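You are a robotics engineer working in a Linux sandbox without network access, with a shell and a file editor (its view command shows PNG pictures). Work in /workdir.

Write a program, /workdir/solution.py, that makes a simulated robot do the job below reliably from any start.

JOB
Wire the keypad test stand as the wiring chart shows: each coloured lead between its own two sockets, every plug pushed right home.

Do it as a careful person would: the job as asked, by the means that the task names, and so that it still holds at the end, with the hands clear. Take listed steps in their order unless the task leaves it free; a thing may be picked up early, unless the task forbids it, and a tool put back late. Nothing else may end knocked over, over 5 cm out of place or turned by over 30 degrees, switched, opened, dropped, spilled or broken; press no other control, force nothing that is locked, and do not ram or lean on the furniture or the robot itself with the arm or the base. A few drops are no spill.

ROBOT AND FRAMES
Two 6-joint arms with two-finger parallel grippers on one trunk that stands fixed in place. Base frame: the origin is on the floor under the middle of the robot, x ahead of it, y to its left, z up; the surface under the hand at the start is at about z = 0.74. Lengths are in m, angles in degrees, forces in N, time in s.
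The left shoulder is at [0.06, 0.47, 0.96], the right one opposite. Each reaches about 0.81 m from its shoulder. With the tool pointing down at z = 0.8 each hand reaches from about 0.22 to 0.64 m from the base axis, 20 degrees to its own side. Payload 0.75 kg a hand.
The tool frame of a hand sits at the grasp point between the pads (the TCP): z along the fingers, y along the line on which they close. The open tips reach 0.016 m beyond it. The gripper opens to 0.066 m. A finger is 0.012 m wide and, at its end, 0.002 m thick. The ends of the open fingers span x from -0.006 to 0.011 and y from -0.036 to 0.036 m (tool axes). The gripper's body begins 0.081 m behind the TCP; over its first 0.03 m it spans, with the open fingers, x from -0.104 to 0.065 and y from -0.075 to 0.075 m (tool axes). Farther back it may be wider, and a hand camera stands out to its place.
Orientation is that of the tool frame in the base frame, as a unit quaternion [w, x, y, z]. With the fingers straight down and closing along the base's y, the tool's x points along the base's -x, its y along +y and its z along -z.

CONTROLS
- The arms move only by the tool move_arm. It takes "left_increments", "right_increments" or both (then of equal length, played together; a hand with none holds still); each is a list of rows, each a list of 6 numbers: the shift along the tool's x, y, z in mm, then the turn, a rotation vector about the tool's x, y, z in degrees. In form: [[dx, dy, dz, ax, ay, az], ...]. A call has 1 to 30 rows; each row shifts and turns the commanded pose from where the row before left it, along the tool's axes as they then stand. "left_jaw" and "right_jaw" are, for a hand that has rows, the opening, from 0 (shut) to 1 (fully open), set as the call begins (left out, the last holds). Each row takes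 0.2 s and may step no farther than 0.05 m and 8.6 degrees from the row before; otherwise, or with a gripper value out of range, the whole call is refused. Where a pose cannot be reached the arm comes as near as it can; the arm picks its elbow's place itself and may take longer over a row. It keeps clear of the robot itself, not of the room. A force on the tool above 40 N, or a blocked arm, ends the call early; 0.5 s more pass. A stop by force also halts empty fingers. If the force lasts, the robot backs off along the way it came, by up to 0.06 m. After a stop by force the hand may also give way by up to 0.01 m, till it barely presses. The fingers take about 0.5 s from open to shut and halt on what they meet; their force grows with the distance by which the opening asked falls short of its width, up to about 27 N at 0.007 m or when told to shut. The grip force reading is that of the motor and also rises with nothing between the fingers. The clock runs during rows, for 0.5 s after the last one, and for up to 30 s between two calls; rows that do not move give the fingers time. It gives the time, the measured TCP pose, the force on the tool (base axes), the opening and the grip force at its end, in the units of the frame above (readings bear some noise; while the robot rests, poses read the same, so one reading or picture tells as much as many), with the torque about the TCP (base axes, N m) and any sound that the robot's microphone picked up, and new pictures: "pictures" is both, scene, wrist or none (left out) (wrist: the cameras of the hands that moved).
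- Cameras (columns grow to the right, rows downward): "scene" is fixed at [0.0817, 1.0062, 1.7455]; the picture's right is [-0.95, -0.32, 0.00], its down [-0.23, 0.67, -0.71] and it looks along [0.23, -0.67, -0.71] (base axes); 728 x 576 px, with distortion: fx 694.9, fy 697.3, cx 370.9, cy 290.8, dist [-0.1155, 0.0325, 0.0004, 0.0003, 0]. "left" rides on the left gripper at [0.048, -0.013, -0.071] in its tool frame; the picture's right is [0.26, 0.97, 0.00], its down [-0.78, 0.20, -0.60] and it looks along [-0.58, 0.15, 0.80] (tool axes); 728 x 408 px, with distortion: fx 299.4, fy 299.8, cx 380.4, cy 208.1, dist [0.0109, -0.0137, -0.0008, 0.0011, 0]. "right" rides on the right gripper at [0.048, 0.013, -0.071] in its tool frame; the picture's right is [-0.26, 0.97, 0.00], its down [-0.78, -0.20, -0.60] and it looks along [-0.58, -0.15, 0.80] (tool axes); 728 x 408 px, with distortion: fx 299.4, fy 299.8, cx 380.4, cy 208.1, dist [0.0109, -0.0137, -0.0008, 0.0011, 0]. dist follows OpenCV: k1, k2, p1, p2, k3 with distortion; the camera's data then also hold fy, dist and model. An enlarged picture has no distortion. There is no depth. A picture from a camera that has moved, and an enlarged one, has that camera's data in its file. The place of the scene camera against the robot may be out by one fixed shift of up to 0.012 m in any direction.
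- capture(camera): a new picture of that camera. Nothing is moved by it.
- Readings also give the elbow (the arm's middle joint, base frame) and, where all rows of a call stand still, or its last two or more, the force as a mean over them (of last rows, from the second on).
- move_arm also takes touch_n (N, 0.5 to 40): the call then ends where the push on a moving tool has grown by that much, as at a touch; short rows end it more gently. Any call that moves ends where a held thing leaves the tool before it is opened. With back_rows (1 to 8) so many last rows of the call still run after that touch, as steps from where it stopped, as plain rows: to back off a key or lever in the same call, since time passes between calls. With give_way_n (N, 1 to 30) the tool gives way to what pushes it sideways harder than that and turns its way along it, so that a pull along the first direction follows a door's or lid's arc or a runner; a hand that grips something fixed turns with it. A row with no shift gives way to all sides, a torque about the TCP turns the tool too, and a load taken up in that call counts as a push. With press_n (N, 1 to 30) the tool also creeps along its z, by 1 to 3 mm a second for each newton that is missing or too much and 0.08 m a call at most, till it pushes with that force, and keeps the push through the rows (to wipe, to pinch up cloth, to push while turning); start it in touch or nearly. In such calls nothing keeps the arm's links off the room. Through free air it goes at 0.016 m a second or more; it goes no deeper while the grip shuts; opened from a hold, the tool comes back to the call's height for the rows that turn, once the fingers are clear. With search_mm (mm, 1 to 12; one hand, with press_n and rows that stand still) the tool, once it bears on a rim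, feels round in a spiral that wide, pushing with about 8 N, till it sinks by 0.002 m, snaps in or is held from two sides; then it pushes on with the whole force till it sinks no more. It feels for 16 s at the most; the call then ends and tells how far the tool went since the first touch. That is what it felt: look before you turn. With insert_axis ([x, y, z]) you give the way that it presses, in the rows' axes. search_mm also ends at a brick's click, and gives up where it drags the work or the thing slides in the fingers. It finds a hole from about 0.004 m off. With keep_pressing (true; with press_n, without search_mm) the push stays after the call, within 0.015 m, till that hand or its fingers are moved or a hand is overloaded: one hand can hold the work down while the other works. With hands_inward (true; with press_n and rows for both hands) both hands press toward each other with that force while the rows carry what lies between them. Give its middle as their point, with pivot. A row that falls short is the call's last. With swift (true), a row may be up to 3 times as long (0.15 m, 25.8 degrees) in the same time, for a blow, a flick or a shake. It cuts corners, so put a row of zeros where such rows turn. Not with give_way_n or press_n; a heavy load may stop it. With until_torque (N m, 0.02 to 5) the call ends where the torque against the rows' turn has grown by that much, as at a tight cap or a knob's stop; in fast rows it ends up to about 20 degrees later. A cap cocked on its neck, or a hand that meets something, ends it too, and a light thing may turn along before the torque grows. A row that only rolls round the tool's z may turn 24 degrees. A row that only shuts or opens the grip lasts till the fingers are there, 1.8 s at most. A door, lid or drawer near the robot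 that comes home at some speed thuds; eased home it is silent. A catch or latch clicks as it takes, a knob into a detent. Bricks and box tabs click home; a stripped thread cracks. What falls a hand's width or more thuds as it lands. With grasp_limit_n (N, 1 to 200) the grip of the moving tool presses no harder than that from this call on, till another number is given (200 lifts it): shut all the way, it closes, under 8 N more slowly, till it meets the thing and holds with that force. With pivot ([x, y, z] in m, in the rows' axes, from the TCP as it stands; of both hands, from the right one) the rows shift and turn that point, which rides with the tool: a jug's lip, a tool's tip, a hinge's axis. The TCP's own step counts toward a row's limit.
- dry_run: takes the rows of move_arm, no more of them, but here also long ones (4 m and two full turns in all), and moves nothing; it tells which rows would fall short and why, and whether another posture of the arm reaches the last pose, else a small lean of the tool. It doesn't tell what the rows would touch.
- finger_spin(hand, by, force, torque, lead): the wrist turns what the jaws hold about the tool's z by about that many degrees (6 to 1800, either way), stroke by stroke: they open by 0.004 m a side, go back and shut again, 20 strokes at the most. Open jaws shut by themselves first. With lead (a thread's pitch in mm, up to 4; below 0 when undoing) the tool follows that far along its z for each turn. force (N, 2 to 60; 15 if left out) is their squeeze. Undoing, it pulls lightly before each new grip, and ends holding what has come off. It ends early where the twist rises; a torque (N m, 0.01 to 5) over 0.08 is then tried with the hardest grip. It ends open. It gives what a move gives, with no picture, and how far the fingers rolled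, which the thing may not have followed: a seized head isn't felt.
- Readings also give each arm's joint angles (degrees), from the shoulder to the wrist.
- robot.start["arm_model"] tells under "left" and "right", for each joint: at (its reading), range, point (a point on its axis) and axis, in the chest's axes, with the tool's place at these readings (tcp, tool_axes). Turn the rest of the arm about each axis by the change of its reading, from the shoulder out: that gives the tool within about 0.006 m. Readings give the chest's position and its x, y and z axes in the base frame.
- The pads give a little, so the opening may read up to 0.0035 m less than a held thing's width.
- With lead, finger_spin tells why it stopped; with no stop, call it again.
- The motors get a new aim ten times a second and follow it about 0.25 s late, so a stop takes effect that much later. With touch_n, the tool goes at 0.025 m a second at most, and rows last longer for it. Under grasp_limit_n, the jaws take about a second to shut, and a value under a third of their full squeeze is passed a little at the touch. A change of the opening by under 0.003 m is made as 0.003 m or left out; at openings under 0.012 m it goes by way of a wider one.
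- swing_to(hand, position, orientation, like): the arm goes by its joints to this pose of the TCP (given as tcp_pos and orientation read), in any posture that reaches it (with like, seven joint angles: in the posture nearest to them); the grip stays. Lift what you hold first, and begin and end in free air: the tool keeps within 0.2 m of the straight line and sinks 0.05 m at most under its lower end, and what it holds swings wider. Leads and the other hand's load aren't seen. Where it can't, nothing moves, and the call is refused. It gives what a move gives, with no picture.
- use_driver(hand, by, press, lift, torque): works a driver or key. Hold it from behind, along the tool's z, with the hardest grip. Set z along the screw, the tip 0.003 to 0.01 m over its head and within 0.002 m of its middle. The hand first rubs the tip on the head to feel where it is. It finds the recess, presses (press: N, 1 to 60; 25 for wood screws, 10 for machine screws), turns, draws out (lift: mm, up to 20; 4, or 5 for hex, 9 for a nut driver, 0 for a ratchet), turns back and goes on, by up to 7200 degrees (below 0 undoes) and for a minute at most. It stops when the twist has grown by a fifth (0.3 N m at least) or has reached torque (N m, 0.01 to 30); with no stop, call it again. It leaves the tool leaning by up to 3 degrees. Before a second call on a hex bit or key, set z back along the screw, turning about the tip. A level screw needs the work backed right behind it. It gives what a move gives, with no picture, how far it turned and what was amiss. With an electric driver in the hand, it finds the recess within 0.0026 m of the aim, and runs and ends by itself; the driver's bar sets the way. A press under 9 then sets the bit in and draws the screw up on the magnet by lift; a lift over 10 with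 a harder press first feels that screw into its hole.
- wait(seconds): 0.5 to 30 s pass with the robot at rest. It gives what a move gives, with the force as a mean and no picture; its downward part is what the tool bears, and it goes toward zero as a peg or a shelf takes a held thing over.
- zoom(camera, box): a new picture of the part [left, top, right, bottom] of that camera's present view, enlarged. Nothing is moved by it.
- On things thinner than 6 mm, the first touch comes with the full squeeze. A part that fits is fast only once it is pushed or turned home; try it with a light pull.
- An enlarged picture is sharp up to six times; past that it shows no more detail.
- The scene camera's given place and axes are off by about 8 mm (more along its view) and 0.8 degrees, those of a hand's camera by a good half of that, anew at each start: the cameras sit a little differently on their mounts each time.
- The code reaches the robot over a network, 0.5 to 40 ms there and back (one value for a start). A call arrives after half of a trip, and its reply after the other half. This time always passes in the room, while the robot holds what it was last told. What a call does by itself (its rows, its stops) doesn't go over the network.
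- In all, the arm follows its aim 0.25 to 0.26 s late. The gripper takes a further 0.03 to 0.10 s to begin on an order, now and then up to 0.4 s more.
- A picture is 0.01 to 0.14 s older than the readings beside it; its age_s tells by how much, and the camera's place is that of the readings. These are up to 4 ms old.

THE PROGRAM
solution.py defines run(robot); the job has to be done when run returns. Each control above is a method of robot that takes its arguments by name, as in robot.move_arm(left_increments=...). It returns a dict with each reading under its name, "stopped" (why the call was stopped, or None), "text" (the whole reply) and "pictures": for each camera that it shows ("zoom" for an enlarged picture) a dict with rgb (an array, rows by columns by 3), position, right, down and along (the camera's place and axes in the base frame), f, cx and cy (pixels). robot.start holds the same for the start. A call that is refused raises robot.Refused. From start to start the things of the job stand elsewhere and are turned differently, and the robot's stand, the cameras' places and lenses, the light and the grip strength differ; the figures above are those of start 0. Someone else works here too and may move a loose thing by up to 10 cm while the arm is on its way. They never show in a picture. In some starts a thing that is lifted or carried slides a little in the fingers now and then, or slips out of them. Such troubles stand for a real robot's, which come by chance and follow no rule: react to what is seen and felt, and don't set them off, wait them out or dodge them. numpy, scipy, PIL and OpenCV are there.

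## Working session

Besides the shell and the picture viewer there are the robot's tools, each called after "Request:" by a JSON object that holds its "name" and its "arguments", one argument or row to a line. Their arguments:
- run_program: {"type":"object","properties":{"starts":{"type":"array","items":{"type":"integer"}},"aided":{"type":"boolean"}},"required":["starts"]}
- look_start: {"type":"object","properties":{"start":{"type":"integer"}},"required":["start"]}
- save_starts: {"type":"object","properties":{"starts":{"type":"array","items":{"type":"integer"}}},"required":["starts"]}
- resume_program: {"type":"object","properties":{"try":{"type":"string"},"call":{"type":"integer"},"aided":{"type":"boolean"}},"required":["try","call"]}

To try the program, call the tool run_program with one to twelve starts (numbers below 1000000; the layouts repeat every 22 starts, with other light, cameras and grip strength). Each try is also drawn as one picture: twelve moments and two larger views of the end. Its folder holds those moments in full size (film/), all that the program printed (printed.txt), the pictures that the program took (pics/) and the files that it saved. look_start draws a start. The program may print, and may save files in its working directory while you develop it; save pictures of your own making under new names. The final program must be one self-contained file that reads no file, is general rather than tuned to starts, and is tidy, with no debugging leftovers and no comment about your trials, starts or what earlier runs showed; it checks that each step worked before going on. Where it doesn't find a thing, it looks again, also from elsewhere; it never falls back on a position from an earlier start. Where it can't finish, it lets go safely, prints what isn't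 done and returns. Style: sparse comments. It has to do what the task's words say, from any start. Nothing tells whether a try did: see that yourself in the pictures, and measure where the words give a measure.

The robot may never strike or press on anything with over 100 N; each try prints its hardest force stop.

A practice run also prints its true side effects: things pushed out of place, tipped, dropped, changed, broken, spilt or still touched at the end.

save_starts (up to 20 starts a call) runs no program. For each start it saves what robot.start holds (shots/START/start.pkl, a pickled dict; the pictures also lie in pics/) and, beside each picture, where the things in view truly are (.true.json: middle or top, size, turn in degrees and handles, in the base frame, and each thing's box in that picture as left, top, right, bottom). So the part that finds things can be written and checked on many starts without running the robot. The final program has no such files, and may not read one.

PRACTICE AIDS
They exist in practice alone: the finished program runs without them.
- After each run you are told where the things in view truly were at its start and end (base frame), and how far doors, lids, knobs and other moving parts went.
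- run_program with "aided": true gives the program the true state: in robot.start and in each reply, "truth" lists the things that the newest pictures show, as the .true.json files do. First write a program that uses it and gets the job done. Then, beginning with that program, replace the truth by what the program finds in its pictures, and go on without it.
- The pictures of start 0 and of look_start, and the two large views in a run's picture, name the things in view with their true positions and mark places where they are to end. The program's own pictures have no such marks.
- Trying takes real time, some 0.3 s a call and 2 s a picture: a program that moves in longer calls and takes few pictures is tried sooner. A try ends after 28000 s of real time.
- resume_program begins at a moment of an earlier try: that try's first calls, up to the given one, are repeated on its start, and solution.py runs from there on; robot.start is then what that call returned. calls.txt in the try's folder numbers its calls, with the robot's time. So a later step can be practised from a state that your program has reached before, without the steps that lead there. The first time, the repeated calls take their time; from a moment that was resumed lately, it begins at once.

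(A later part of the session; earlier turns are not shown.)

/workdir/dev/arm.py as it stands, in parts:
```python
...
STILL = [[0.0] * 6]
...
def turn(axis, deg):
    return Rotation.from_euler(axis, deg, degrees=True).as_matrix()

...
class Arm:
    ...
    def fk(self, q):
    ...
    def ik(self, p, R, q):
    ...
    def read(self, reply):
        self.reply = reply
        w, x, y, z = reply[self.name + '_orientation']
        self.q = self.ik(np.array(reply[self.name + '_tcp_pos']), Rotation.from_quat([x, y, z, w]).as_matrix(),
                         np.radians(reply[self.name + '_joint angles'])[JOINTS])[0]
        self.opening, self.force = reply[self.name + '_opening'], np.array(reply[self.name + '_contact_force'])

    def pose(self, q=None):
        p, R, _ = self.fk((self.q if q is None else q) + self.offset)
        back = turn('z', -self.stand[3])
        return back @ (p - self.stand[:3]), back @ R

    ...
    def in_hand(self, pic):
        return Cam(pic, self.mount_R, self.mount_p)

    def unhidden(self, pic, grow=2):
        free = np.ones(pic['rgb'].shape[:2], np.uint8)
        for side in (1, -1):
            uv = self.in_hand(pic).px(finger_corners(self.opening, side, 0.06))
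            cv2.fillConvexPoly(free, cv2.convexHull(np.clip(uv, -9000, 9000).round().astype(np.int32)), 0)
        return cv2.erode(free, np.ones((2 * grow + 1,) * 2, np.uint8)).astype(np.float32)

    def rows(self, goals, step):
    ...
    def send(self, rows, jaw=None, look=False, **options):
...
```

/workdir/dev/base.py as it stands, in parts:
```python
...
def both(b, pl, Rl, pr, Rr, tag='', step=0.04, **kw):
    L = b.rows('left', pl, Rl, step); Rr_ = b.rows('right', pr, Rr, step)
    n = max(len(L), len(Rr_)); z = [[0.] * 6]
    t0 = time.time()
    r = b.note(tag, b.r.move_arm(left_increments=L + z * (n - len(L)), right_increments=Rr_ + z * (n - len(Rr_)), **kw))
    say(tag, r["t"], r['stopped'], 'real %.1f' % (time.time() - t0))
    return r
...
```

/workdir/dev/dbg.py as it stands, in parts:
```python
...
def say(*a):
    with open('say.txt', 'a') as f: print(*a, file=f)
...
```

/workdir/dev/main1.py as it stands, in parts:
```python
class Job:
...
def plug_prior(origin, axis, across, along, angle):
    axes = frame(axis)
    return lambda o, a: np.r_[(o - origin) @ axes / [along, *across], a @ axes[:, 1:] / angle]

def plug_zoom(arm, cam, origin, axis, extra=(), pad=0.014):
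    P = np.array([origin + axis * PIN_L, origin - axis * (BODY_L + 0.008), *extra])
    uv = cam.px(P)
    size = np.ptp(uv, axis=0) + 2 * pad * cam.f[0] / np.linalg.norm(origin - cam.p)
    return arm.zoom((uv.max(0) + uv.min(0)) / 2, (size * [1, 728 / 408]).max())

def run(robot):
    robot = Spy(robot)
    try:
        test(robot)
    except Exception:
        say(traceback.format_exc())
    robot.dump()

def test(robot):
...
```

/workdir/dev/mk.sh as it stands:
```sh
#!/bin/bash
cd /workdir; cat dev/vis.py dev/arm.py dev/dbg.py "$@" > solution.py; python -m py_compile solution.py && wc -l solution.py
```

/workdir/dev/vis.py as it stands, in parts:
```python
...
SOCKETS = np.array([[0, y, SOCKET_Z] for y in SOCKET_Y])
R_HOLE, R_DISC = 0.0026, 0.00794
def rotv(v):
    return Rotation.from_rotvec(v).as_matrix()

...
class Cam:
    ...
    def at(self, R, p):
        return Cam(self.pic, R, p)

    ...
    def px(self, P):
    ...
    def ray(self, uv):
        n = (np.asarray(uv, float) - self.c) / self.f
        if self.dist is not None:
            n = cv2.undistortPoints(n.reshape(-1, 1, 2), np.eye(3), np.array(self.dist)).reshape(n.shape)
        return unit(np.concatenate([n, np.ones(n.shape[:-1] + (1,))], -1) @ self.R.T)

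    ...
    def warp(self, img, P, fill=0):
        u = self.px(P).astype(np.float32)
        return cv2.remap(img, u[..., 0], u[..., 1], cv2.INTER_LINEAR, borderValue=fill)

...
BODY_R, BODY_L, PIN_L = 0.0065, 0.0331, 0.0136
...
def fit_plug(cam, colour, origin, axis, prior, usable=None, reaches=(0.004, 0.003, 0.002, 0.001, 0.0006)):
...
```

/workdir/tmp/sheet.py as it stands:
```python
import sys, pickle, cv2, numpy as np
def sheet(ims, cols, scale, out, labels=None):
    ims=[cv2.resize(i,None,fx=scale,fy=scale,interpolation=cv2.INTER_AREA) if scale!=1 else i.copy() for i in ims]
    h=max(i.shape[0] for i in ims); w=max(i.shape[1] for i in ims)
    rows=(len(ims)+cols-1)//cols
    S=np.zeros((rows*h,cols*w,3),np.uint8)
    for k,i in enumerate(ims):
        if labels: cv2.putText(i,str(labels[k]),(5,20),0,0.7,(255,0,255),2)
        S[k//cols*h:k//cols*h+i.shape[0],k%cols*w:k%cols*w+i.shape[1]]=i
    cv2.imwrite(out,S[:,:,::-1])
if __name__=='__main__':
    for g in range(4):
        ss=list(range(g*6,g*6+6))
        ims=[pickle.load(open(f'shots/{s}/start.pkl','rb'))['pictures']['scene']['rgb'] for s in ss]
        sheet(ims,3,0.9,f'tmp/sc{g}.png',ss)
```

View /workdir/tmp/a.png

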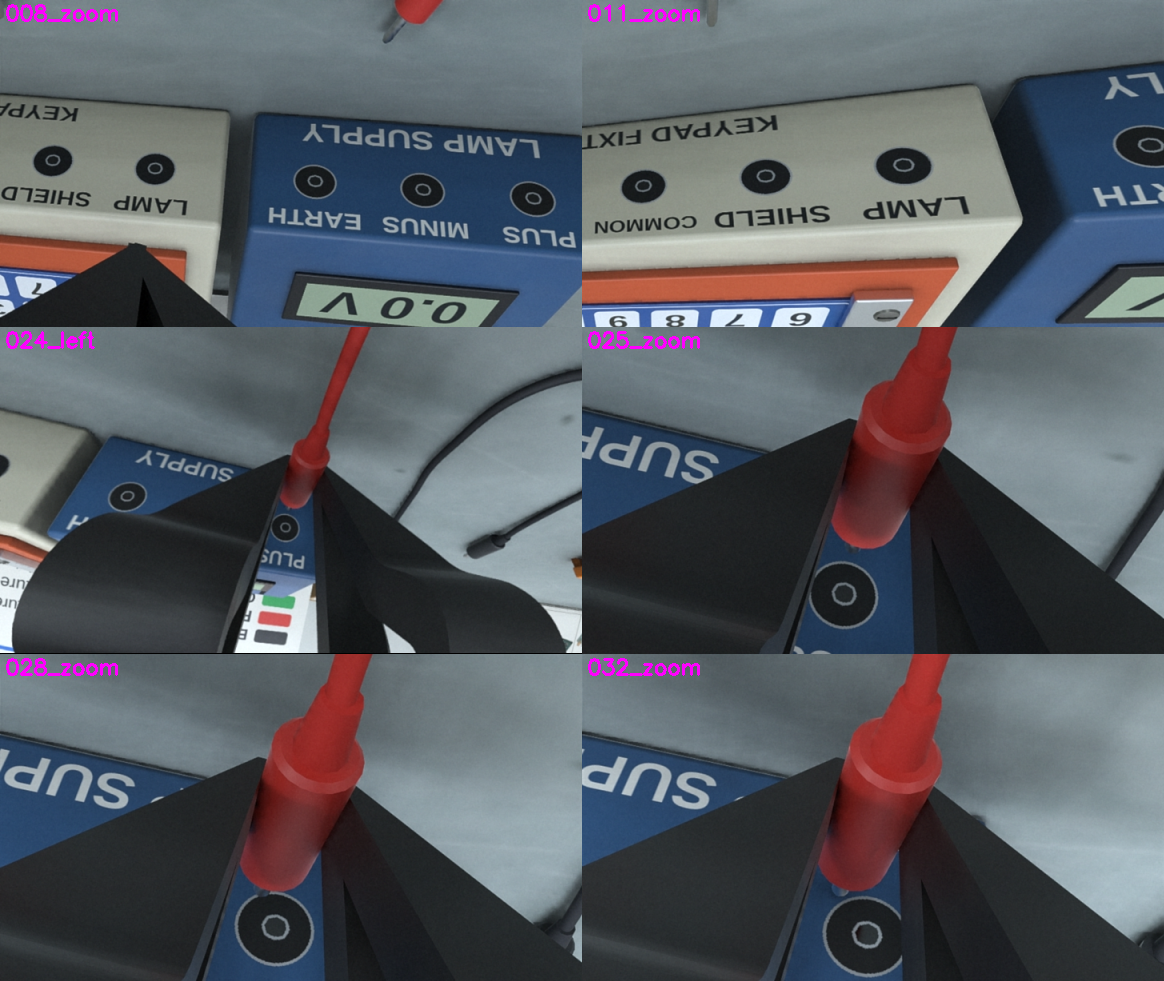

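```bash
cd /workdir; ls -l --time-style=full-iso runs/007_start7 | cut -c24-; cat > tmp/lib.py <<'E'
import pickle, sys, os, glob
import numpy as np
sys.path.insert(0,'/workdir/tmp')
from sheet import sheet
def load(*extra):
    g={}
    src=''.join(open('/workdir/dev/'+f).read() for f in ('vis.py','arm.py')+extra)
    exec(compile(src,'lib','exec'),g); g['say']=print
    np.set_printoptions(precision=4, suppress=True, linewidth=220)
    return g
E
cat > tmp/d1.py <<'E'
from lib import *
globals().update(load())
ims=[]
for s,n in ((0,22),(0,28),(7,22),(7,28)):
    d=pickle.load(open(f'/workdir/runs/007_start{s}/k/look{n}.pkl','rb'))
    z=d['z']; cam=Cam(z,*d['cam']); im=z['rgb'].copy()
    print({k:v for k,v in z.items() if k!='rgb'})
    a=np.linspace(0,6.3,60)
    for r in (R_HOLE,R_DISC):
        for u in cam.px(SOCKETS[0]+r*np.stack([0*a,np.cos(a),np.sin(a)],1)): cv2.circle(im,tuple(int(round(v)) for v in u),0,(0,255,0),-1)
    c=cam.px(SOCKETS[0]).astype(int); ims.append(cv2.resize(np.pad(im,((100,100),(100,100),(0,0)))[c[1]+10:c[1]+180,c[0]+15:c[0]+185],None,fx=2,fy=2,interpolation=cv2.INTER_NEAREST))
sheet(ims,4,1,'/workdir/tmp/a.png')
E
python tmp/d1.py
```

```text
t 122448 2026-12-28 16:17:04.494541723 +0000 calls.pkl
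t    470 1970-01-01 00:00:00.000000000 +0000 calls.txt
t   4096 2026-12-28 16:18:09.351399039 +0000 film
t 957737 1970-01-01 00:00:00.000000000 +0000 film.png
t   4096 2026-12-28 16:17:04.492133150 +0000 k
t   4096 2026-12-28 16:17:04.273336584 +0000 pics
t      0 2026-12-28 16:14:30.840378951 +0000 printed.txt
t   5725 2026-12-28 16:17:04.491395938 +0000 say.txt
t  33098 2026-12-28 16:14:30.323039050 +0000 solution.py
{'position': array([0.3773, 0.2962, 0.8327]), 'right': array([-0.2719,  0.9571, -0.1012]), 'down': array([0.4543, 0.2203, 0.8632]), 'along': array([ 0.8484,  0.1886, -0.4946]), 'f': 722.7, 'cx': 384.8, 'cy': 231.9, 'age_s': 0.119, 'n': 22}
{'position': array([0.4024, 0.3021, 0.8315]), 'right': array([-0.2031,  0.9734, -0.1056]), 'down': array([0.5218, 0.1988, 0.8297]), 'along': array([ 0.8286,  0.1133, -0.5482]), 'f': 742.6, 'cx': 370.4, 'cy': 250.1, 'age_s': 0.113, 'n': 28}
{'position': array([0.3611, 0.3099, 0.832 ]), 'right': array([-0.2695,  0.9553, -0.1215]), 'down': array([0.4575, 0.2381, 0.8568]), 'along': array([ 0.8474,  0.1753, -0.5011]), 'f': 580.4, 'cx': 402.4, 'cy': 280.6, 'age_s': 0.037, 'n': 22}
{'position': array([0.3927, 0.3115, 0.8306]), 'right': array([-0.2494,  0.9606, -0.1227]), 'down': array([0.4401, 0.2253, 0.8692]), 'along': array([ 0.8626,  0.1628, -0.4791]), 'f': 675.9, 'cx': 398.1, 'cy': 323.5, 'age_s': 0.039, 'n': 28}
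```

View /workdir/tmp/a.png

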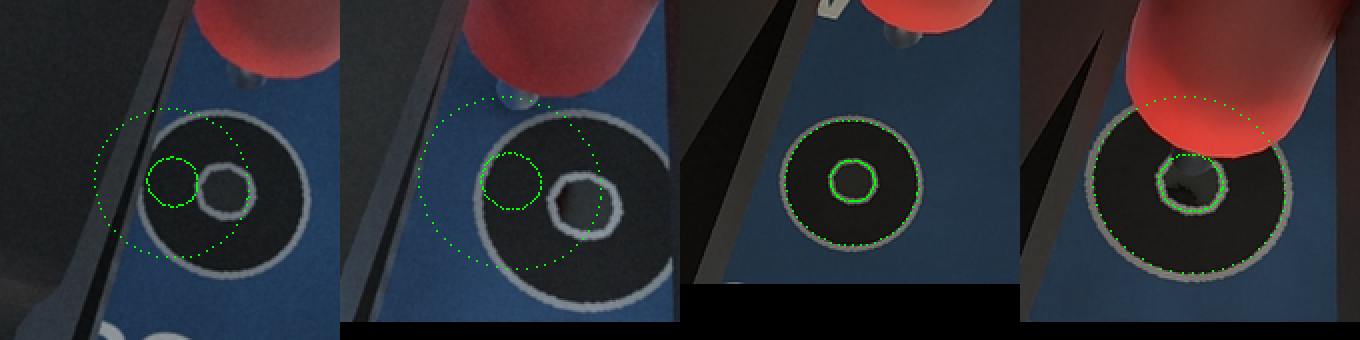

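```bash
cd /workdir; cat > tmp/d1.py <<'E'
from lib import *
globals().update(load())
ims=[]
for s,n in ((0,22),(0,28),(7,22),(7,28)):
    d=pickle.load(open(f'/workdir/runs/007_start{s}/k/look{n}.pkl','rb'))
    z=d['z']; w=d['pic']
    print({k:v for k,v in w.items() if k!='rgb'})
    cz,cw=Cam(z),Cam(w)
    V,U=np.mgrid[:z['rgb'].shape[0],:728]; P=cz.p+cz.ray(np.stack([U,V],-1))
    im=cw.warp(w['rgb'],P)
    a,b=[cv2.cvtColor(i,cv2.COLOR_RGB2GRAY).astype(np.float32) for i in (im,z['rgb'])]
    print(cv2.phaseCorrelate(a,b))
    ims.append((im//2+z['rgb']//2)[:,150:600])
sheet(ims,4,0.7,'/workdir/tmp/a.png')
log=pickle.load(open('/workdir/runs/007_start0/calls.pkl','rb'))
for l in log:
    if l[1]=='zoom': print(l[2], {k:v for k,v in l[3]['pictures']['zoom'].items() if k in('f','cx','cy')})
print(log[22][3]['text'])
E
python tmp/d1.py
```

```text
{'position': array([0.3772, 0.2962, 0.8327]), 'right': array([-0.2716,  0.9571, -0.1012]), 'down': array([0.4544, 0.2201, 0.8632]), 'along': array([ 0.8484,  0.1884, -0.4946]), 'f': 299.4, 'cx': 380.4, 'cy': 208.1, 'fy': 299.8, 'dist': array([ 0.0109, -0.0137, -0.0008,  0.0011,  0.    ]), 'model': 'radial', 'age_s': 0.113, 'n': 21}
((0.8140814661194327, 0.14860629297533023), 0.9137213589281097)
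{'position': array([0.4024, 0.3021, 0.8316]), 'right': array([-0.203 ,  0.9734, -0.1057]), 'down': array([0.5215, 0.1989, 0.8298]), 'along': array([ 0.8287,  0.1133, -0.548 ]), 'f': 299.4, 'cx': 380.4, 'cy': 208.1, 'fy': 299.8, 'dist': array([ 0.0109, -0.0137, -0.0008,  0.0011,  0.    ]), 'model': 'radial', 'age_s': 0.117, 'n': 27}
((0.8414529027724598, 0.7267761460517761), 0.7728276025265969)
{'position': array([0.3611, 0.31  , 0.832 ]), 'right': array([-0.269 ,  0.9555, -0.1216]), 'down': array([0.4573, 0.2378, 0.857 ]), 'along': array([ 0.8477,  0.1749, -0.5008]), 'f': 299.4, 'cx': 380.4, 'cy': 208.1, 'fy': 299.8, 'dist': array([ 0.0109, -0.0137, -0.0008,  0.0011,  0.    ]), 'model': 'radial', 'age_s': 0.041, 'n': 21}
((1.0459974010838664, 0.6263235123846584), 1.045769956449495)
{'position': array([0.3927, 0.3115, 0.8306]), 'right': array([-0.2494,  0.9606, -0.1227]), 'down': array([0.4401, 0.2253, 0.8692]), 'along': array([ 0.8626,  0.1627, -0.4791]), 'f': 299.4, 'cx': 380.4, 'cy': 208.1, 'fy': 299.8, 'dist': array([ 0.0109, -0.0137, -0.0008,  0.0011,  0.    ]), 'model': 'radial', 'age_s': 0.029, 'n': 27}
((1.0656322921923902, 0.6834096214802798), 1.0421336826703742)
{'camera': 'left', 'box': [215, 80, 535, 260]} {'f': 681.6, 'cx': 376.9, 'cy': 290.5}
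{'camera': 'right', 'box': [215, 80, 535, 260]} {'f': 681.6, 'cx': 376.9, 'cy': 290.5}
{'camera': 'left', 'box': [326, 66, 562, 198]} {'f': 926.4, 'cx': 168.2, 'cy': 438.7}
{'camera': 'left', 'box': [79, 45, 326, 183]} {'f': 868.8, 'cx': 885.8, 'cy': 479.1}
{'camera': 'left', 'box': [448, 52, 722, 205]} {'f': 781.6, 'cx': -175.6, 'cy': 413.9}
{'camera': 'left', 'box': [218, 87, 437, 209]} {'f': 995.9, 'cx': 539.8, 'cy': 403.3}
{'camera': 'left', 'box': [229, 5, 506, 160]} {'f': 787.6, 'cx': 398.5, 'cy': 533.6}
{'camera': 'left', 'box': [221, 112, 523, 281]} {'f': 722.7, 'cx': 384.8, 'cy': 231.9}
{'camera': 'left', 'box': [230, 108, 522, 271]} {'f': 747.6, 'cx': 375.4, 'cy': 250.3}
{'camera': 'left', 'box': [234, 108, 525, 270]} {'f': 750.1, 'cx': 366.8, 'cy': 251.8}
{'camera': 'left', 'box': [231, 107, 525, 272]} {'f': 742.6, 'cx': 370.4, 'cy': 250.1}
t: 25.7
left_tcp_pos: [0.4626, 0.3109, 0.7866]
left_orientation: [0.195, 0.003, 0.981, -0.005]
left_contact_force: [-2.4, 1.9, 1.2]
left_moment: [-0.03, -0.03, -0.05]
left_opening: 0.0117
left_grasp_force: 26.7
left_joint angles: [25.7, 24.4, 0.0, 117.8, -28.1, 19.3, 50.4]
left_elbow: [0.2209, 0.3931, 1.208]
right_tcp_pos: [0.2976, -0.2731, 1.0029]
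right_orientation: [0.131, -0.117, 0.984, 0.025]
right_contact_force: [0.5, 0.4, 0.8]
right_moment: [0.01, -0.06, -0.04]
right_opening: 0.0402
right_grasp_force: 0.1
right_joint angles: [44.0, -17.2, 0.0, 120.4, -7.5, 63.2, 33.0]
right_elbow: [0.0371, -0.492, 1.2639]
left joints allow a turn about the tool's z of: [220.0, -120.0]
chest position: [0.0001, 0.0001, 0.9601]
chest axes: [[1.0, 0.0, 0.0], [0.0, 1.0, 0.0], [0.0, 0.0, 1.0]]
```

View /workdir/tmp/a.png

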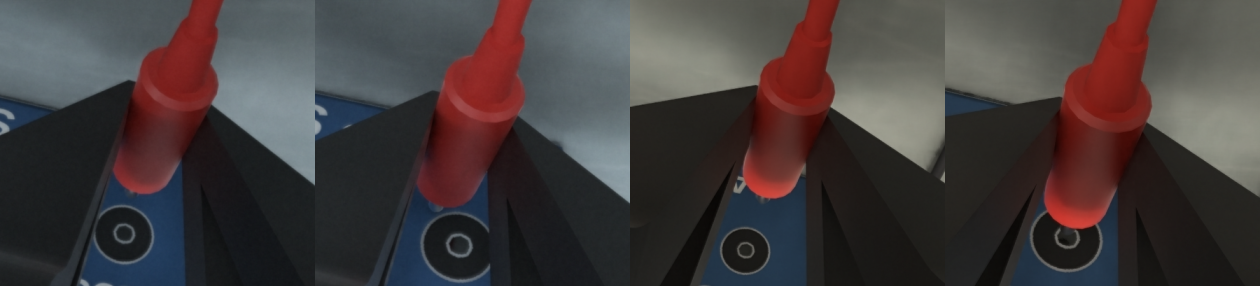

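```bash
cd /workdir; cat >> tmp/lib.py <<'E'
import cv2
def replies(run):
    log=pickle.load(open(f'/workdir/runs/{run}/calls.pkl','rb'))
    files=[f for f in sorted(glob.glob(f'/workdir/runs/{run}/pics/*.png')) if not os.path.basename(f).startswith('000_')]
    for n,name,kw,r in log:
        for c,p in r.get('pictures',{}).items():
            k=next(i for i,f in enumerate(files) if f.endswith('_'+c+'.png'))
            p['file']=files.pop(k); p['n']=n
    return log
def rgb(p):
    if 'rgb' not in p: p['rgb']=cv2.imread(p['file'])[:,:,::-1].copy()
    return p
class Done(BaseException): pass
class Replay:
    class Refused(Exception): pass
    def __init__(s,run,stop=None):
        s.log=replies(run); s.n=0; s.stop=stop or len(s.log)
        f=f'/workdir/runs/{run}/start.pkl'
        s.start=pickle.load(open(f if os.path.exists(f) else '/workdir/shots/%s/start.pkl'%run.split('start')[1],'rb'))
        s.start.setdefault('truth',[])
    def __getattr__(s,name):
        def call(**kw):
            if s.n>=s.stop: raise Done()
            n,nm,k,r=s.log[s.n]; s.n+=1
            if nm!=name: print('MISMATCH',n,nm,name); raise Done()
            for p in r.get('pictures',{}).values(): rgb(p)
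            return r
        return call
E
cat > tmp/d2.py <<'E'
from lib import *
g=load('main1.py'); globals().update(g)
g['keep']=lambda *a:None
g['say']=lambda *a: print(*a) if a[0] not in('left','right') else None
orig=g['ring_points']; ims=[]
def rp(cam,centres,half,usable=None):
    r=orig(cam,centres,half,usable)
    if half==0.0018:
        im=cam.rgb.copy(); im[usable<0.5]//=2; im[usable<0.5,2]+=60
        for u in r[0]: cv2.circle(im,tuple(int(round(v)) for v in u),1,(255,0,0),-1)
        for u in cam.px(centres): cv2.circle(im,tuple(int(round(v)) for v in u),2,(0,255,0),-1)
        ims.append(im)
    return r
g['ring_points']=rp
try: test(Replay('007_start0',22))
except Done: pass
sheet([ims[i] for i in (0,1,6,7)],2,0.8,'/workdir/tmp/a.png')
E
python tmp/d2.py
```

```text
mount left [ 4.2285 -0.73    2.8167] [-0.0062 -0.1573 -0.3047] 112 112
mount right [ 0.392  -2.6222  3.5646] [ 0.0092 -0.2766  0.3758] 115 112
found [0, 1, 2, 3, 4, 5, 6, 7, 8, 9, 10]
pnp 0.5148435247288603
   rings [62, 14, 13] 80 med 0.22 [-0.2216  0.0644 -0.1342] [ 0.0121 -2.0342  0.0021]
refit [ 0.515   0.0759  0.7445 -0.6148] [[-0.02, 0.49, 0.34, -2.36, -2.28, 0.36], [-0.0, -0.0, 0.0, -0.0, -0.0, -0.0]]Traceback (most recent call last):
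  File "/workdir/tmp/d2.py", line 15, in <module>
    try: test(Replay('007_start0',22))
         ~~~~^^^^^^^^^^^^^^^^^^^^^^^^^
  File "lib", line 583, in test
  File "lib", line 544, in survey_view
  File "lib", line 524, in refit
  File "/workdir/tmp/d2.py", line 4, in <lambda>
    g['say']=lambda *a: print(*a) if a[0] not in('left','right') else None
                                     ^^^^^^^^^^^^^^^^^^^^^^^^^^^
ValueError: The truth value of an array with more than one element is ambiguous. Use a.any() or a.all()
```

View /workdir/tmp/a.png

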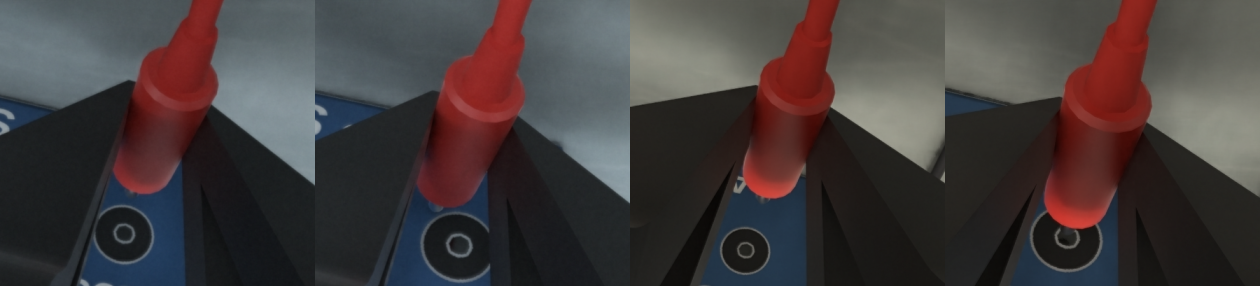

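```bash
cd /workdir; sed -i "s/if a\[0\] not in('left','right')/if str(a[0]) not in('left','right')/" tmp/d2.py; python tmp/d2.py | tail -3
```

```text
   shift [ 0.  -1.5 -3. ] 0.75591344 [0, 1, 2]
   rings [50, 10] 50 med 0.65 [-0.068  -0.5025  0.0686] [ 0.3292 -0.4835  1.0033]
tip [-31.3783   0.8126   1.5446] [0.9986 0.0444 0.0272] offset [ 0.4986 -0.3176  0.3767 -2.8974 -0.7181  2.1165]
```

View /workdir/tmp/a.png

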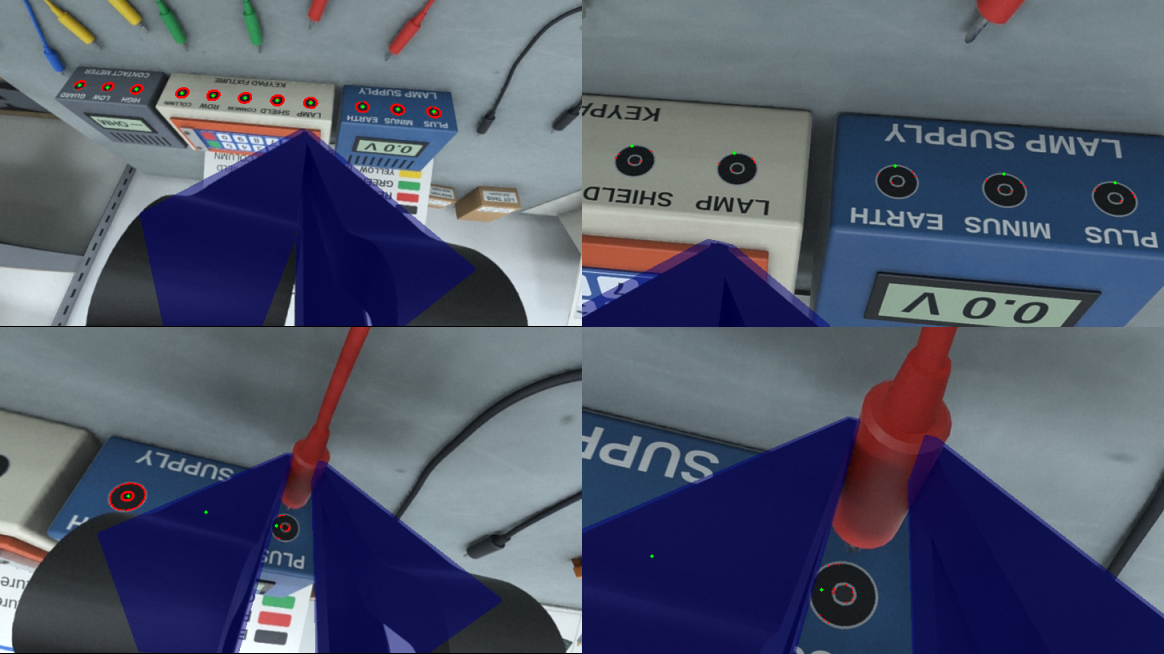

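```bash
cd /workdir; cat > tmp/d3.py <<'E'
from lib import *
globals().update(load())
for run in ('007_start0','007_start7'):
    log=replies(run)
    for a,b in zip(log,log[1:]):
        if b[1]=='zoom' and a[3].get('pictures'):
            w=rgb(list(a[3]['pictures'].values())[0]); z=rgb(b[3]['pictures']['zoom'])
            cz,cw=Cam(z),Cam(w); cz.c=cz.c-0.5; cw.c=cw.c-0.5
            cw=cw.at(cz.R,cz.p)
            V,U=np.mgrid[:z['rgb'].shape[0],:728]; P=cz.p+cz.ray(np.stack([U,V],-1))
            im=cw.warp(w['rgb'],P)
            A,B=[cv2.cvtColor(i,cv2.COLOR_RGB2GRAY).astype(np.float32) for i in (im,z['rgb'])]
            print(a[0],a[1],w['age_s'],z['age_s'],(z['position']-w['position'])*1000,np.degrees(z['along']-w['along']).round(2),np.round(cv2.phaseCorrelate(A,B)[0],1), b[3].get('t'), a[3].get('t'))
print(b[3].keys(), [l for l in log if l[1]=='zoom'][-1][3]['text'])
E
python tmp/d3.py
```

```text
6 move_arm 0.112 0.109 [-0.3 -0.2 -0.4] [-0.07  0.18 -0.17] [ 0.5 -0.1] None 8.3
7 zoom 0.109 0.119 [0. 0. 0.] [0. 0. 0.] [-4.7 -0.4] None None
9 move_arm 0.121 0.131 [ 0.6 -1.5 -0.3] [-0.03 -0.06 -0.02] [ 1.8 -1.1] None 9.9
10 zoom 0.131 0.108 [0.1 0.  0. ] [0. 0. 0.] [364.5 216. ] None None
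14 move_arm 0.121 0.111 [ 0.4  0.2 -0.7] [-0.01 -0.02  0.01] [0.8 0.8] None 16.3
21 move_arm 0.113 0.119 [0.1 0.  0. ] [0.   0.01 0.  ] [0.9 0.4] None 24.3
23 move_arm 0.112 0.122 [0. 0. 0.] [-0.01  0.    0.  ] [1.1 0.8] None 25.7
25 move_arm 0.104 0.124 [ 0.   0.  -0.1] [-0.01  0.   -0.01] [1.  0.8] None 27.0
27 move_arm 0.117 0.113 [ 0.   0.  -0.1] [-0.01  0.   -0.01] [1.  1.1] None 28.2
6 move_arm 0.041 0.018 [-0.2 -0.6  0.2] [-0.06  0.14 -0.14] [0.1 7.1] None 8.3
7 zoom 0.018 0.038 [0. 0. 0.] [0. 0. 0.] [364.5 216. ] None None
9 move_arm 0.033 0.023 [ 0.5 -0.7 -0.1] [ 0.   -0.04  0.02] [-2.4  0.4] None 9.9
10 zoom 0.023 0.043 [ 0.  -0.1  0. ] [0.   0.   0.01] [364.5 216. ] None None
14 move_arm 0.041 0.032 [ 0.2  0.2 -0.7] [ 0.01 -0.02  0.01] [0.8 0.9] None 16.3
21 move_arm 0.041 0.037 [ 0.  -0.1  0. ] [-0.02  0.02 -0.02] [1.3 1.3] None 25.1
23 move_arm 0.025 0.022 [0. 0. 0.] [ 0.01 -0.01  0.01] [1.5 1.1] None 26.6
25 move_arm 0.043 0.019 [0. 0. 0.] [0. 0. 0.] [1.3 1.4] None 28.0
27 move_arm 0.029 0.039 [0. 0. 0.] [0.   0.01 0.  ] [1.4 1.1] None 29.0
dict_keys(['stopped', 'text', '2.26 times; it has an f, cx and cy of its own', 'truth', 'pictures']) 2.26 times; it has an f, cx and cy of its own
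```

```bash
cd /workdir; cat > dev/test2.py <<'E'

def restore(robot, path):
    st = pickle.load(open(path, 'rb'))
    now = robot.start
    robot.start = st['start']
    job = Job(robot)
    job.stand[:] = st['stand']
    arm = job.arms[0]
    arm.__dict__.update({k: v for k, v in st['arm'].items() if k != 'stand'})
    arm.read(now)
    return job, arm, st

def test(robot):
    job, arm, st = restore(robot, '/workdir/runs/007_start7/k/state28.pkl')
    held_o, held_a = st['held']
    socket, colour = 0, 'red'
    def tip():
        at, axes = arm.pose()
        say('   t', arm.reply['t'], 'tip', ((at + axes @ (held_o + held_a * PIN_L) - SOCKETS[socket]) * 1000).round(2), (axes @ held_a).round(3), 'F', arm.force, arm.reply['left_moment'], 'lag', np.degrees(arm.aim - arm.q).round(2), arm.opening, arm.reply['stopped'],
            [t['centre'] for t in arm.reply.get('truth', []) if t['name'] == 'red plug' and t['centre'][2] > 0.76])
    def shift(d, **kw):
        p, R, _ = arm.fk(arm.aim)
        pic = arm.send(arm.rows([arm.ik(p + turn('z', job.stand[3]) @ d, R, arm.aim)[0]], 0.003) + STILL, **kw)
        tip()
        return pic
    def look():
        at, axes = arm.pose()
        z = plug_zoom(arm, arm.in_hand(arm.lens), held_o, held_a, [axes.T @ (SOCKETS[socket] - at)], 0.010)
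        fit = fit_plug(arm.in_hand(z), colour, held_o, held_a, plug_prior(held_o, held_a, (0.003, 0.003), 0.004, 0.1), arm.unhidden(z))
        say('held', held_o * 1000, held_a, '->', fit['origin'] * 1000, fit['axis'], fit['good'].sum(), len(fit['good']))
    tip()
    for i in range(14):
        shift([0.003, 0, 0])
        if i in (3, 7, 13): look()
        if arm.reply['stopped']: break
    for i in range(8):
        shift([-0.005, 0, 0])
        if i == 5: look()
    look()
E
dev/mk.sh dev/main1.py dev/test2.py
```

```text
694 solution.py
```

Request:
{"name": "resume_program", "arguments": {
  "try": "007_start7",
  "call": 27,
  "aided": true
}}

```text
start 7: the program ran to its end; ended at 51 s after 27 calls; force stops 0; side effects: ts red lead b is still touched; picture: runs/008_start7/film.png
truly, at the start (base frame, m): black test lead middle [0.412, 0.409, 0.743]; black plug middle [0.506, 0.473, 0.746], turned -79.0 degrees; black plug middle [0.523, 0.384, 0.746], turned -79.0 degrees; red test lead middle [0.323, 0.207, 0.743]; red plug middle [0.425, 0.255, 0.746], turned -88.0 degrees; red plug middle [0.428, 0.165, 0.746], turned -88.0 degrees; green test lead middle [0.315, 0.039, 0.743]; green plug middle [0.405, 0.11, 0.746], turned -75.0 degrees; green plug middle [0.428, 0.023, 0.746], turned -75.0 degrees; yellow test lead middle [0.337, -0.103, 0.743]; yellow plug middle [0.429, -0.036, 0.746], turned -77.0 degrees; yellow plug middle [0.449, -0.123, 0.746], turned -77.0 degrees; blue test lead middle [0.265, -0.162, 0.744]; blue plug middle [0.377, -0.177, 0.747], turned -120.0 degrees; blue plug middle [0.333, -0.255, 0.746], turned -123.0 degrees
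truly, at the end (base frame, m): black test lead middle [0.412, 0.409, 0.743]; black plug middle [0.506, 0.473, 0.746], turned -79.0 degrees; black plug middle [0.523, 0.384, 0.746], turned -79.0 degrees; red test lead middle [0.365, 0.333, 0.75]; red plug middle [0.428, 0.269, 0.746], turned -153.0 degrees; red plug middle [0.466, 0.322, 0.779], turned -91.0 degrees; green test lead middle [0.315, 0.039, 0.743]; green plug middle [0.405, 0.11, 0.746], turned -75.0 degrees; green plug middle [0.428, 0.023, 0.746], turned -75.0 degrees; yellow test lead middle [0.337, -0.103, 0.743]; yellow plug middle [0.429, -0.036, 0.746], turned -77.0 degrees; yellow plug middle [0.449, -0.123, 0.746], turned -77.0 degrees; blue test lead middle [0.265, -0.162, 0.744]; blue plug middle [0.377, -0.177, 0.747], turned -120.0 degrees; blue plug middle [0.333, -0.255, 0.746], turned -123.0 degrees; red test weight middle [0.33, 0.575, 0.748], turned -90.0 degrees
```

```bash
cd /workdir; R=$(ls -d runs/* | tail -1); echo $R; cat $R/say.txt; ls -l --time-style=full-iso $R | cut -c24-
```

```text
runs/008_start7
   t 29.0 tip [-2.97 -0.54 -0.11] [ 1.    -0.007  0.013] F [-2.   1.3  1.6] [-0.02, -0.05, -0.06] lag [-0.57  0.48 -0.56  0.38  0.28 -0.94] 0.0114 None [[0.473, 0.317, 0.776]]
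   t 29.9 tip [ 1.03  0.07 -0.17] [ 1.    -0.004  0.014] F [-3.3  1.6  0.5] [-0.02, -0.01, -0.02] lag [-0.51  0.37 -0.36  0.39  0.12 -0.97] 0.0114 None [[0.477, 0.317, 0.776]]
   t 30.9 tip [ 3.23  0.21 -0.2 ] [ 1.    -0.002  0.014] F [-4.3  0.6  2.7] [-0.05, -0.05, -0.01] lag [-0.51  0.47 -0.57  0.44  0.28 -1.17] 0.0114 None [[0.479, 0.317, 0.776]]
   t 31.8 tip [ 4.47  0.17 -0.27] [ 1.    -0.007  0.006] F [-8.7  2.1  4.9] [-0.04, -0.1, -0.01] lag [-0.58  0.62 -0.6  -1.09 -0.13  0.62] 0.0114 None [[0.48, 0.317, 0.776]]
   t 32.7 tip [ 5.6   0.34 -1.85] [ 1.    -0.004  0.   ] F [-11.2   2.5   6.3] [-0.02, -0.09, -0.02] lag [-0.72  0.54 -0.71 -1.34 -0.34  0.61] 0.0114 None [[0.481, 0.317, 0.775]]
held [-15.3453   0.2958  19.8381] [-0.904   0.0127  0.4274] -> [-15.6192   0.2352  19.0611] [-0.9193  0.0097  0.3935] 100 103
   t 33.7 tip [ 5.95  0.3  -3.39] [ 1.    -0.003 -0.004] F [-12.6   2.4   6.1] [-0.03, -0.09, 0.0] lag [-0.85  0.57 -1.12 -1.15 -0.21  0.24] 0.0114 None [[0.481, 0.317, 0.774]]
   t 34.6 tip [ 6.79  0.56 -6.56] [ 1.    -0.003 -0.013] F [-15.1   2.3   6.2] [0.0, -0.05, 0.03] lag [-1.03  0.24 -1.1  -1.38 -0.61  0.43] 0.0114 None [[0.481, 0.317, 0.772]]
   t 35.5 tip [ 6.98  0.61 -6.91] [ 1.    -0.003 -0.017] F [-19.8   2.9   9. ] [0.02, -0.01, 0.06] lag [-1.17  0.48 -1.53 -1.54 -0.65  0.43] 0.0114 None [[0.481, 0.317, 0.772]]
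   t 36.5 tip [ 7.25  0.75 -7.27] [ 1.    -0.003 -0.023] F [-25.    3.8  14.7] [0.01, 0.09, 0.14] lag [-1.38  0.67 -1.82 -1.66 -1.02  0.49] 0.0114 None [[0.481, 0.317, 0.772]]
held [-15.3453   0.2958  19.8381] [-0.904   0.0127  0.4274] -> [-16.1721   0.2829  15.187 ] [-0.97    0.0138  0.2428] 109 115
   t 37.5 tip [ 8.77  0.96 -8.34] [ 1.    -0.002 -0.028] F [-25.9   4.9  14.2] [0.0, 0.06, 0.11] lag [-1.46  0.63 -1.88 -1.96 -1.26  0.71] 0.0114 None [[0.481, 0.317, 0.772]]
   t 38.4 tip [ 9.96  0.8  -9.21] [ 1.    -0.002 -0.03 ] F [-27.6   5.1  13.6] [-0.05, 0.1, 0.15] lag [-1.57  0.69 -2.19 -1.7  -1.16  0.32] 0.0114 None [[0.481, 0.317, 0.772]]
   t 39.3 tip [ 12.55   0.81 -11.18] [ 0.999 -0.005 -0.033] F [-22.9   5.2   9.1] [0.0, 0.01, 0.08] lag [-1.58  0.42 -2.18 -1.43 -1.08  0.26] 0.0112 None [[0.481, 0.317, 0.772]]
   t 40.2 tip [ 14.76   0.95 -12.56] [ 0.999 -0.006 -0.038] F [-25.1   5.3   9.4] [-0.02, -0.03, 0.01] lag [-1.6   0.28 -2.1  -1.81 -1.33  0.72] 0.011 None [[0.481, 0.317, 0.772]]
   t 41.1 tip [ 15.31   1.31 -13.16] [ 0.999  0.001 -0.042] F [-28.7   5.8  11.3] [-0.04, -0.08, 0.08] lag [-1.78  0.42 -2.43 -1.55 -1.52 -0.04] 0.0108 None [[0.481, 0.317, 0.772]]
   t 42.0 tip [ 18.06   1.2  -14.66] [ 0.999  0.001 -0.044] F [-29.4   5.8  12.1] [-0.09, -0.14, 0.19] lag [-1.73  0.24 -2.44 -1.72 -1.35  0.13] 0.0101 None [[0.482, 0.317, 0.773]]
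held [-15.3453   0.2958  19.8381] [-0.904   0.0127  0.4274] -> [-8.5874  0.2172  7.1005] [-0.925   0.0281  0.379 ] 45 64
   t 43.2 tip [ 18.22   1.56 -14.71] [ 0.999  0.005 -0.044] F [-21.7   0.7   9.1] [0.01, 0.14, 0.19] lag [-1.49 -0.37 -1.24 -2.47 -1.9   0.95] 0.0099 None [[0.482, 0.317, 0.773]]
   t 44.3 tip [ 18.1    1.25 -14.39] [ 0.999  0.003 -0.034] F [-14.8   1.2   6.1] [0.04, 0.16, 0.18] lag [-1.25 -0.81 -0.6  -2.03 -1.51  0.77] 0.0099 None [[0.482, 0.317, 0.773]]
   t 45.4 tip [ 18.1    0.93 -13.77] [ 1.    -0.001 -0.023] F [-5.6 -1.2 -0.3] [0.02, 0.16, 0.07] lag [-0.86 -1.16 -0.11 -1.76 -0.78  0.93] 0.0099 None [[0.482, 0.317, 0.773]]
   t 46.5 tip [ 17.78   0.62 -13.4 ] [ 1.    -0.004 -0.014] F [ 3.5 -1.8 -4.9] [0.01, 0.18, 0.04] lag [-0.49 -1.53  0.39 -1.51 -0.12  0.98] 0.0099 None [[0.482, 0.317, 0.773]]
   t 47.7 tip [ 13.14   1.29 -12.08] [ 1.    -0.004 -0.01 ] F [ 1.9 -1.7 -5. ] [-0.05, 0.03, -0.05] lag [-0.39 -1.33  0.23 -1.12  0.03  0.71] 0.0099 None [[0.477, 0.318, 0.774]]
   t 48.8 tip [11.22  2.98 -7.33] [ 1.    -0.001 -0.002] F [ 1.7 -1.8 -0.9] [0.05, 0.03, 0.02] lag [-0.01 -0.82  0.37 -1.47 -0.05  1.25] 0.0099 None [[0.475, 0.319, 0.779]]
held [-15.3453   0.2958  19.8381] [-0.904   0.0127  0.4274] -> [-9.2761 -0.197   5.044 ] [-0.9375  0.0091  0.3479] 33 63
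   t 50.0 tip [ 6.84  4.36 -6.44] [ 1.     0.002 -0.   ] F [ 2.7 -0.7 -2. ] [0.04, 0.07, 0.02] lag [ 0.14 -0.71  0.34 -1.15 -0.12  0.88] 0.0099 None [[0.471, 0.321, 0.78]]
   t 51.1 tip [ 1.75  5.07 -6.73] [ 1.     0.002 -0.003] F [ 2.3 -1.5 -1.8] [0.05, 0.05, 0.0] lag [ 0.29 -0.72  0.34 -1.61 -0.1   1.46] 0.0099 None [[0.466, 0.322, 0.779]]
held [-15.3453   0.2958  19.8381] [-0.904   0.0127  0.4274] -> [-9.2398 -0.1953  5.1535] [-0.9357  0.0088  0.3528] 31 65

t  117040 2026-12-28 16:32:58.721941181 +0000 calls.pkl
t     948 1970-01-01 00:00:00.000000000 +0000 calls.txt
t    4096 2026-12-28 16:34:12.503445084 +0000 film
t 1143865 1970-01-01 00:00:00.000000000 +0000 film.png
t    4096 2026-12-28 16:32:58.627247520 +0000 pics
t       0 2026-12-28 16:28:33.729726372 +0000 printed.txt
t    4678 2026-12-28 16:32:58.719441556 +0000 say.txt
t   34836 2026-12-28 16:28:33.208488546 +0000 solution.py
```

```bash
cd /workdir; cat > tmp/d4.py <<'E'
from lib import *
globals().update(load())
class Rb: pass
for runs,s in ((['007_start7','008_start7'],7),(['007_start0'],0)):
    rb=Rb(); rb.start=pickle.load(open(f'/workdir/shots/{s}/start.pkl','rb'))
    arm=Arm(rb,'left',np.zeros(4)); p,R,_=arm.fk(arm.q); aim=arm.q
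    T=[];Lg=[];Q=[]
    for run in runs:
        for n,name,kw,r in replies(run):
            if 'left_increments' in kw:
                for row in kw['left_increments']:
                    p=p+R@np.array(row[:3])/1000; R=R@rotv(np.radians(row[3:]))
                arm.read(r); aim=arm.ik(p,R,arm.q)[0]; J=arm.fk(arm.q)[2]
                T.append(-J.T@np.r_[r['left_contact_force'],r['left_moment']]); Lg.append(aim-arm.q); Q.append(arm.q)
    T,Lg,Q=map(np.array,(T,Lg,Q))
    k=slice(11,None)
    for j in range(6):
        c=np.polyfit(Lg[k,j],T[k,j],1); print(j,c,np.std(T[k,j]-np.polyval(c,Lg[k,j])).round(3),np.std(T[k,j]).round(3))
    if s==7:
        for t,l,q in zip(T,Lg,Q): print(t.round(2),np.degrees(l).round(2),np.degrees(q).round(1))
    print(np.degrees(arm.limits).T)
E
python tmp/d4.py
```

```text
0 [61.2871  0.0325] 0.401 0.749
1 [52.0137  0.0178] 0.551 0.831
2 [197.6555  -0.5444] 0.815 3.299
3 [14.0229 -0.0711] 0.321 0.365
4 [113.0933  -0.2938] 0.737 1.452
5 [ 0.2123 -0.0511] 0.064 0.064
[0.3  0.73 0.89 0.22 0.09 0.03] [ 0.18  0.15  0.63 -0.6  -0.87 -0.05] [ 42.6 -10.1 127.7 -45.9  28.4  64. ]
[ 0.16 -0.52 -1.31 -0.17 -0.57 -0.02] [ 0.22  0.48 -0.7   0.91  0.01 -0.72] [ 53.3   1.5 116.7 -26.8  42.8  56.2]
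[-0.03 -0.21 -0.88 -0.05 -0.48  0.03] [ 0.25  0.36 -0.85  1.13 -0.25 -0.99] [ 57.1  19.6 101.1 -22.2  33.9  44. ]
[-0.09 -0.31  0.6  -0.12  0.53 -0.04] [-0.41 -0.59  0.24 -0.07  0.55 -0.67] [ 22.8  -4.  124.3   7.3  50.  -19.9]
[-0.05 -0.61 -1.13  0.13 -0.69  0.01] [ 0.17  0.03 -0.08  0.16  0.29  0.13] [ 31.5  36.   54.8  10.9 112.   18.4]
[ 0.33  0.62  0.34  0.13 -0.08  0.02] [-0.11  0.37  0.42 -0.36 -0.24  0.44] [ 52.   24.9 111.6 -36.   32.7  82.5]
[ 0.3   0.13 -0.74 -0.08 -0.46 -0.03] [-0.11  0.45 -0.29 -0.29 -0.24  0.25] [ 47.7  31.  107.5 -37.1  30.7  81.4]
[ 0.01  0.27 -0.41 -0.03 -0.32  0.03] [-0.04  0.26  0.07 -0.87 -0.43  1.17] [ 47.2  34.2 105.7 -37.9  29.5  82.6]
[-0.44  1.56 -0.94 -0.24 -0.79 -0.04] [-0.03  0.63 -0.05 -1.17 -0.55  1.05] [ 47.   35.  105.7 -39.1  28.8  84.3]
[-0.1   1.22 -0.6  -0.06 -0.59  0.02] [ 0.12  0.52 -0.09  0.31 -0.52 -0.13] [ 46.8  35.1 105.7 -40.5  28.7  85.4]
[-0.35  0.98  0.82  0.04  0.25 -0.01] [-0.36  0.27  0.72 -1.29 -0.33  0.96] [ 27.6  19.7 127.7 -47.5  14.6  74.2]
[ 0.16 -0.31 -1.   -0.06 -0.36 -0.01] [-0.29  0.5  -0.13 -2.09 -0.09  1.86] [ 26.4  20.7 126.  -42.   15.4  67.7]
[-0.13  0.28 -0.38 -0.05 -0.13 -0.  ] [-0.3   0.43 -0.36 -1.33  0.1   1.  ] [ 24.9  22.3 123.6 -42.5  14.3  65.5]
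[-0.18 -0.28 -0.74 -0.12 -0.15 -0.04] [-0.46  0.41 -0.15 -1.88 -0.27  1.12] [ 24.4  23.3 121.2 -39.9  15.3  61.8]
[-0.06 -0.05 -0.69 -0.07 -0.22 -0.01] [-0.55  0.46 -0.55  0.39  0.3  -0.92] [ 24.2  23.9 120.2 -39.   15.8  61.3]
[ 0.16 -0.4  -1.4  -0.08 -0.53  0.01] [-0.51  0.37 -0.36  0.39  0.12 -0.97] [ 24.   24.3 119.4 -38.1  16.2  60.3]
[-0.39  0.52 -1.   -0.12 -0.32 -0.01] [-0.51  0.47 -0.57  0.44  0.28 -1.17] [ 23.8  24.5 118.9 -37.4  16.2  59.5]
[-0.4   0.73 -2.33 -0.2  -0.91 -0.01] [-0.58  0.62 -0.6  -1.09 -0.13  0.62] [ 23.7  24.7 118.3 -35.   16.8  56.7]
[-0.61  0.89 -3.03 -0.25 -1.21  0.01] [-0.72  0.54 -0.71 -1.34 -0.34  0.61] [ 23.6  25.1 117.8 -34.   17.2  55.7]
[-0.84  0.57 -3.61 -0.34 -1.37 -0.01] [-0.85  0.57 -1.12 -1.15 -0.21  0.24] [ 23.6  25.4 117.5 -33.4  17.3  55.1]
[-1.21  0.13 -4.61 -0.48 -1.72 -0.03] [-1.03  0.24 -1.1  -1.38 -0.61  0.43] [ 23.5  26.  116.9 -32.4  17.9  54. ]
[-1.61  0.5  -5.86 -0.63 -2.29 -0.05] [-1.17  0.48 -1.53 -1.54 -0.65  0.43] [ 23.5  26.1 116.6 -31.5  18.1  53. ]
[-1.92  2.01 -6.66 -0.83 -2.88 -0.12] [-1.38  0.67 -1.82 -1.66 -1.02  0.49] [ 23.5  26.3 116.3 -30.7  18.7  52.1]
[-1.61  1.59 -7.29 -0.81 -3.21 -0.1 ] [-1.46  0.63 -1.88 -1.96 -1.26  0.71] [ 23.4  26.6 115.7 -29.6  19.2  51. ]
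[-1.74  1.   -8.15 -0.96 -3.5  -0.16] [-1.57  0.69 -2.19 -1.7  -1.16  0.32] [ 23.3  26.9 115.3 -29.2  19.3  50.5]
[-1.06 -0.18 -7.43 -0.72 -3.15 -0.07] [-1.58  0.42 -2.18 -1.43 -1.08  0.26] [ 23.2  27.5 114.6 -28.8  19.5  49.7]
[-1.4  -0.39 -8.17 -0.75 -3.42 -0.02] [-1.6   0.28 -2.1  -1.81 -1.33  0.72] [ 23.   28.  113.9 -27.8  20.   48.4]
[-1.64 -0.14 -9.11 -0.93 -3.86 -0.09] [-1.78  0.42 -2.43 -1.55 -1.52 -0.04] [ 23.   28.2 113.5 -27.4  20.4  48.3]
[-1.62  0.16 -9.1  -1.03 -3.91 -0.21] [-1.73  0.24 -2.44 -1.72 -1.35  0.13] [ 22.8  28.7 112.8 -26.6  20.5  47.3]
[-2.67  0.2  -6.34 -0.99 -2.59 -0.17] [-1.49 -0.37 -1.24 -2.47 -1.9   0.95] [ 22.9  28.8 112.8 -26.9  20.6  47.9]
[-1.46 -0.04 -4.54 -0.67 -1.9  -0.15] [-1.25 -0.81 -0.6  -2.03 -1.51  0.77] [ 22.9  28.6 113.3 -28.4  19.8  49.4]
[-1.26 -1.16 -2.21 -0.39 -0.64 -0.05] [-0.86 -1.16 -0.11 -1.76 -0.78  0.93] [ 22.8  28.4 113.9 -29.8  18.7  50.7]
[-0.22 -1.65  0.23 -0.08  0.3  -0.03] [-0.49 -1.53  0.39 -1.51 -0.12  0.98] [ 22.8  28.3 114.5 -31.3  17.7  52.2]
[-0.49 -1.79 -0.26 -0.07  0.27  0.03] [-0.39 -1.33  0.23 -1.12  0.03  0.71] [ 23.   27.5 115.7 -32.9  17.2  54. ]
[-0.5  -0.04  0.68 -0.    0.37  0.  ] [-0.01 -0.82  0.37 -1.47 -0.05  1.25] [ 22.9  26.5 116.7 -33.8  16.9  55.1]
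[ 0.11 -0.46  0.58  0.04  0.22 -0.  ] [ 0.14 -0.71  0.34 -1.15 -0.12  0.88] [ 23.1  25.8 117.8 -35.5  16.7  57.1]
[-0.29 -0.36  0.63  0.03  0.33  0.02] [ 0.29 -0.72  0.34 -1.61 -0.1   1.46] [ 23.3  25.3 118.9 -36.4  16.3  58.2]
[[-175. -104.    2. -175. -105. -175.]
 [ 175.   70.  178.  175.  126.  175.]]
0 [75.2036  0.5959] 0.187 0.478
1 [64.9245 -0.5644] 0.254 0.307
2 [282.5059   1.1366] 0.762 1.22
3 [ 9.3591 -0.0665] 0.076 0.134
4 [71.1061 -0.3997] 0.241 0.516
5 [-1.1414  0.0121] 0.012 0.017
[[-175. -104.    2. -175. -105. -175.]
 [ 175.   70.  178.  175.  126.  175.]]
```

```bash
cd /workdir; python - <<'E'
s=open('dev/test2.py').read()
i=s.index("    tip()\n    for i in range(14)")
open('dev/test2head.py','w').write(s[:i])
E
cat > dev/t.py <<'E'
    tip()
    shift([0.004, 0, 0])
    for n in (15, 22, 30):
        arm.send(STILL * 8, press_n=n, insert_axis=held_a.tolist())
        tip()
    look()
E
dev/mk.sh dev/main1.py dev/test2head.py dev/t.py
```

```text
691 solution.py
```

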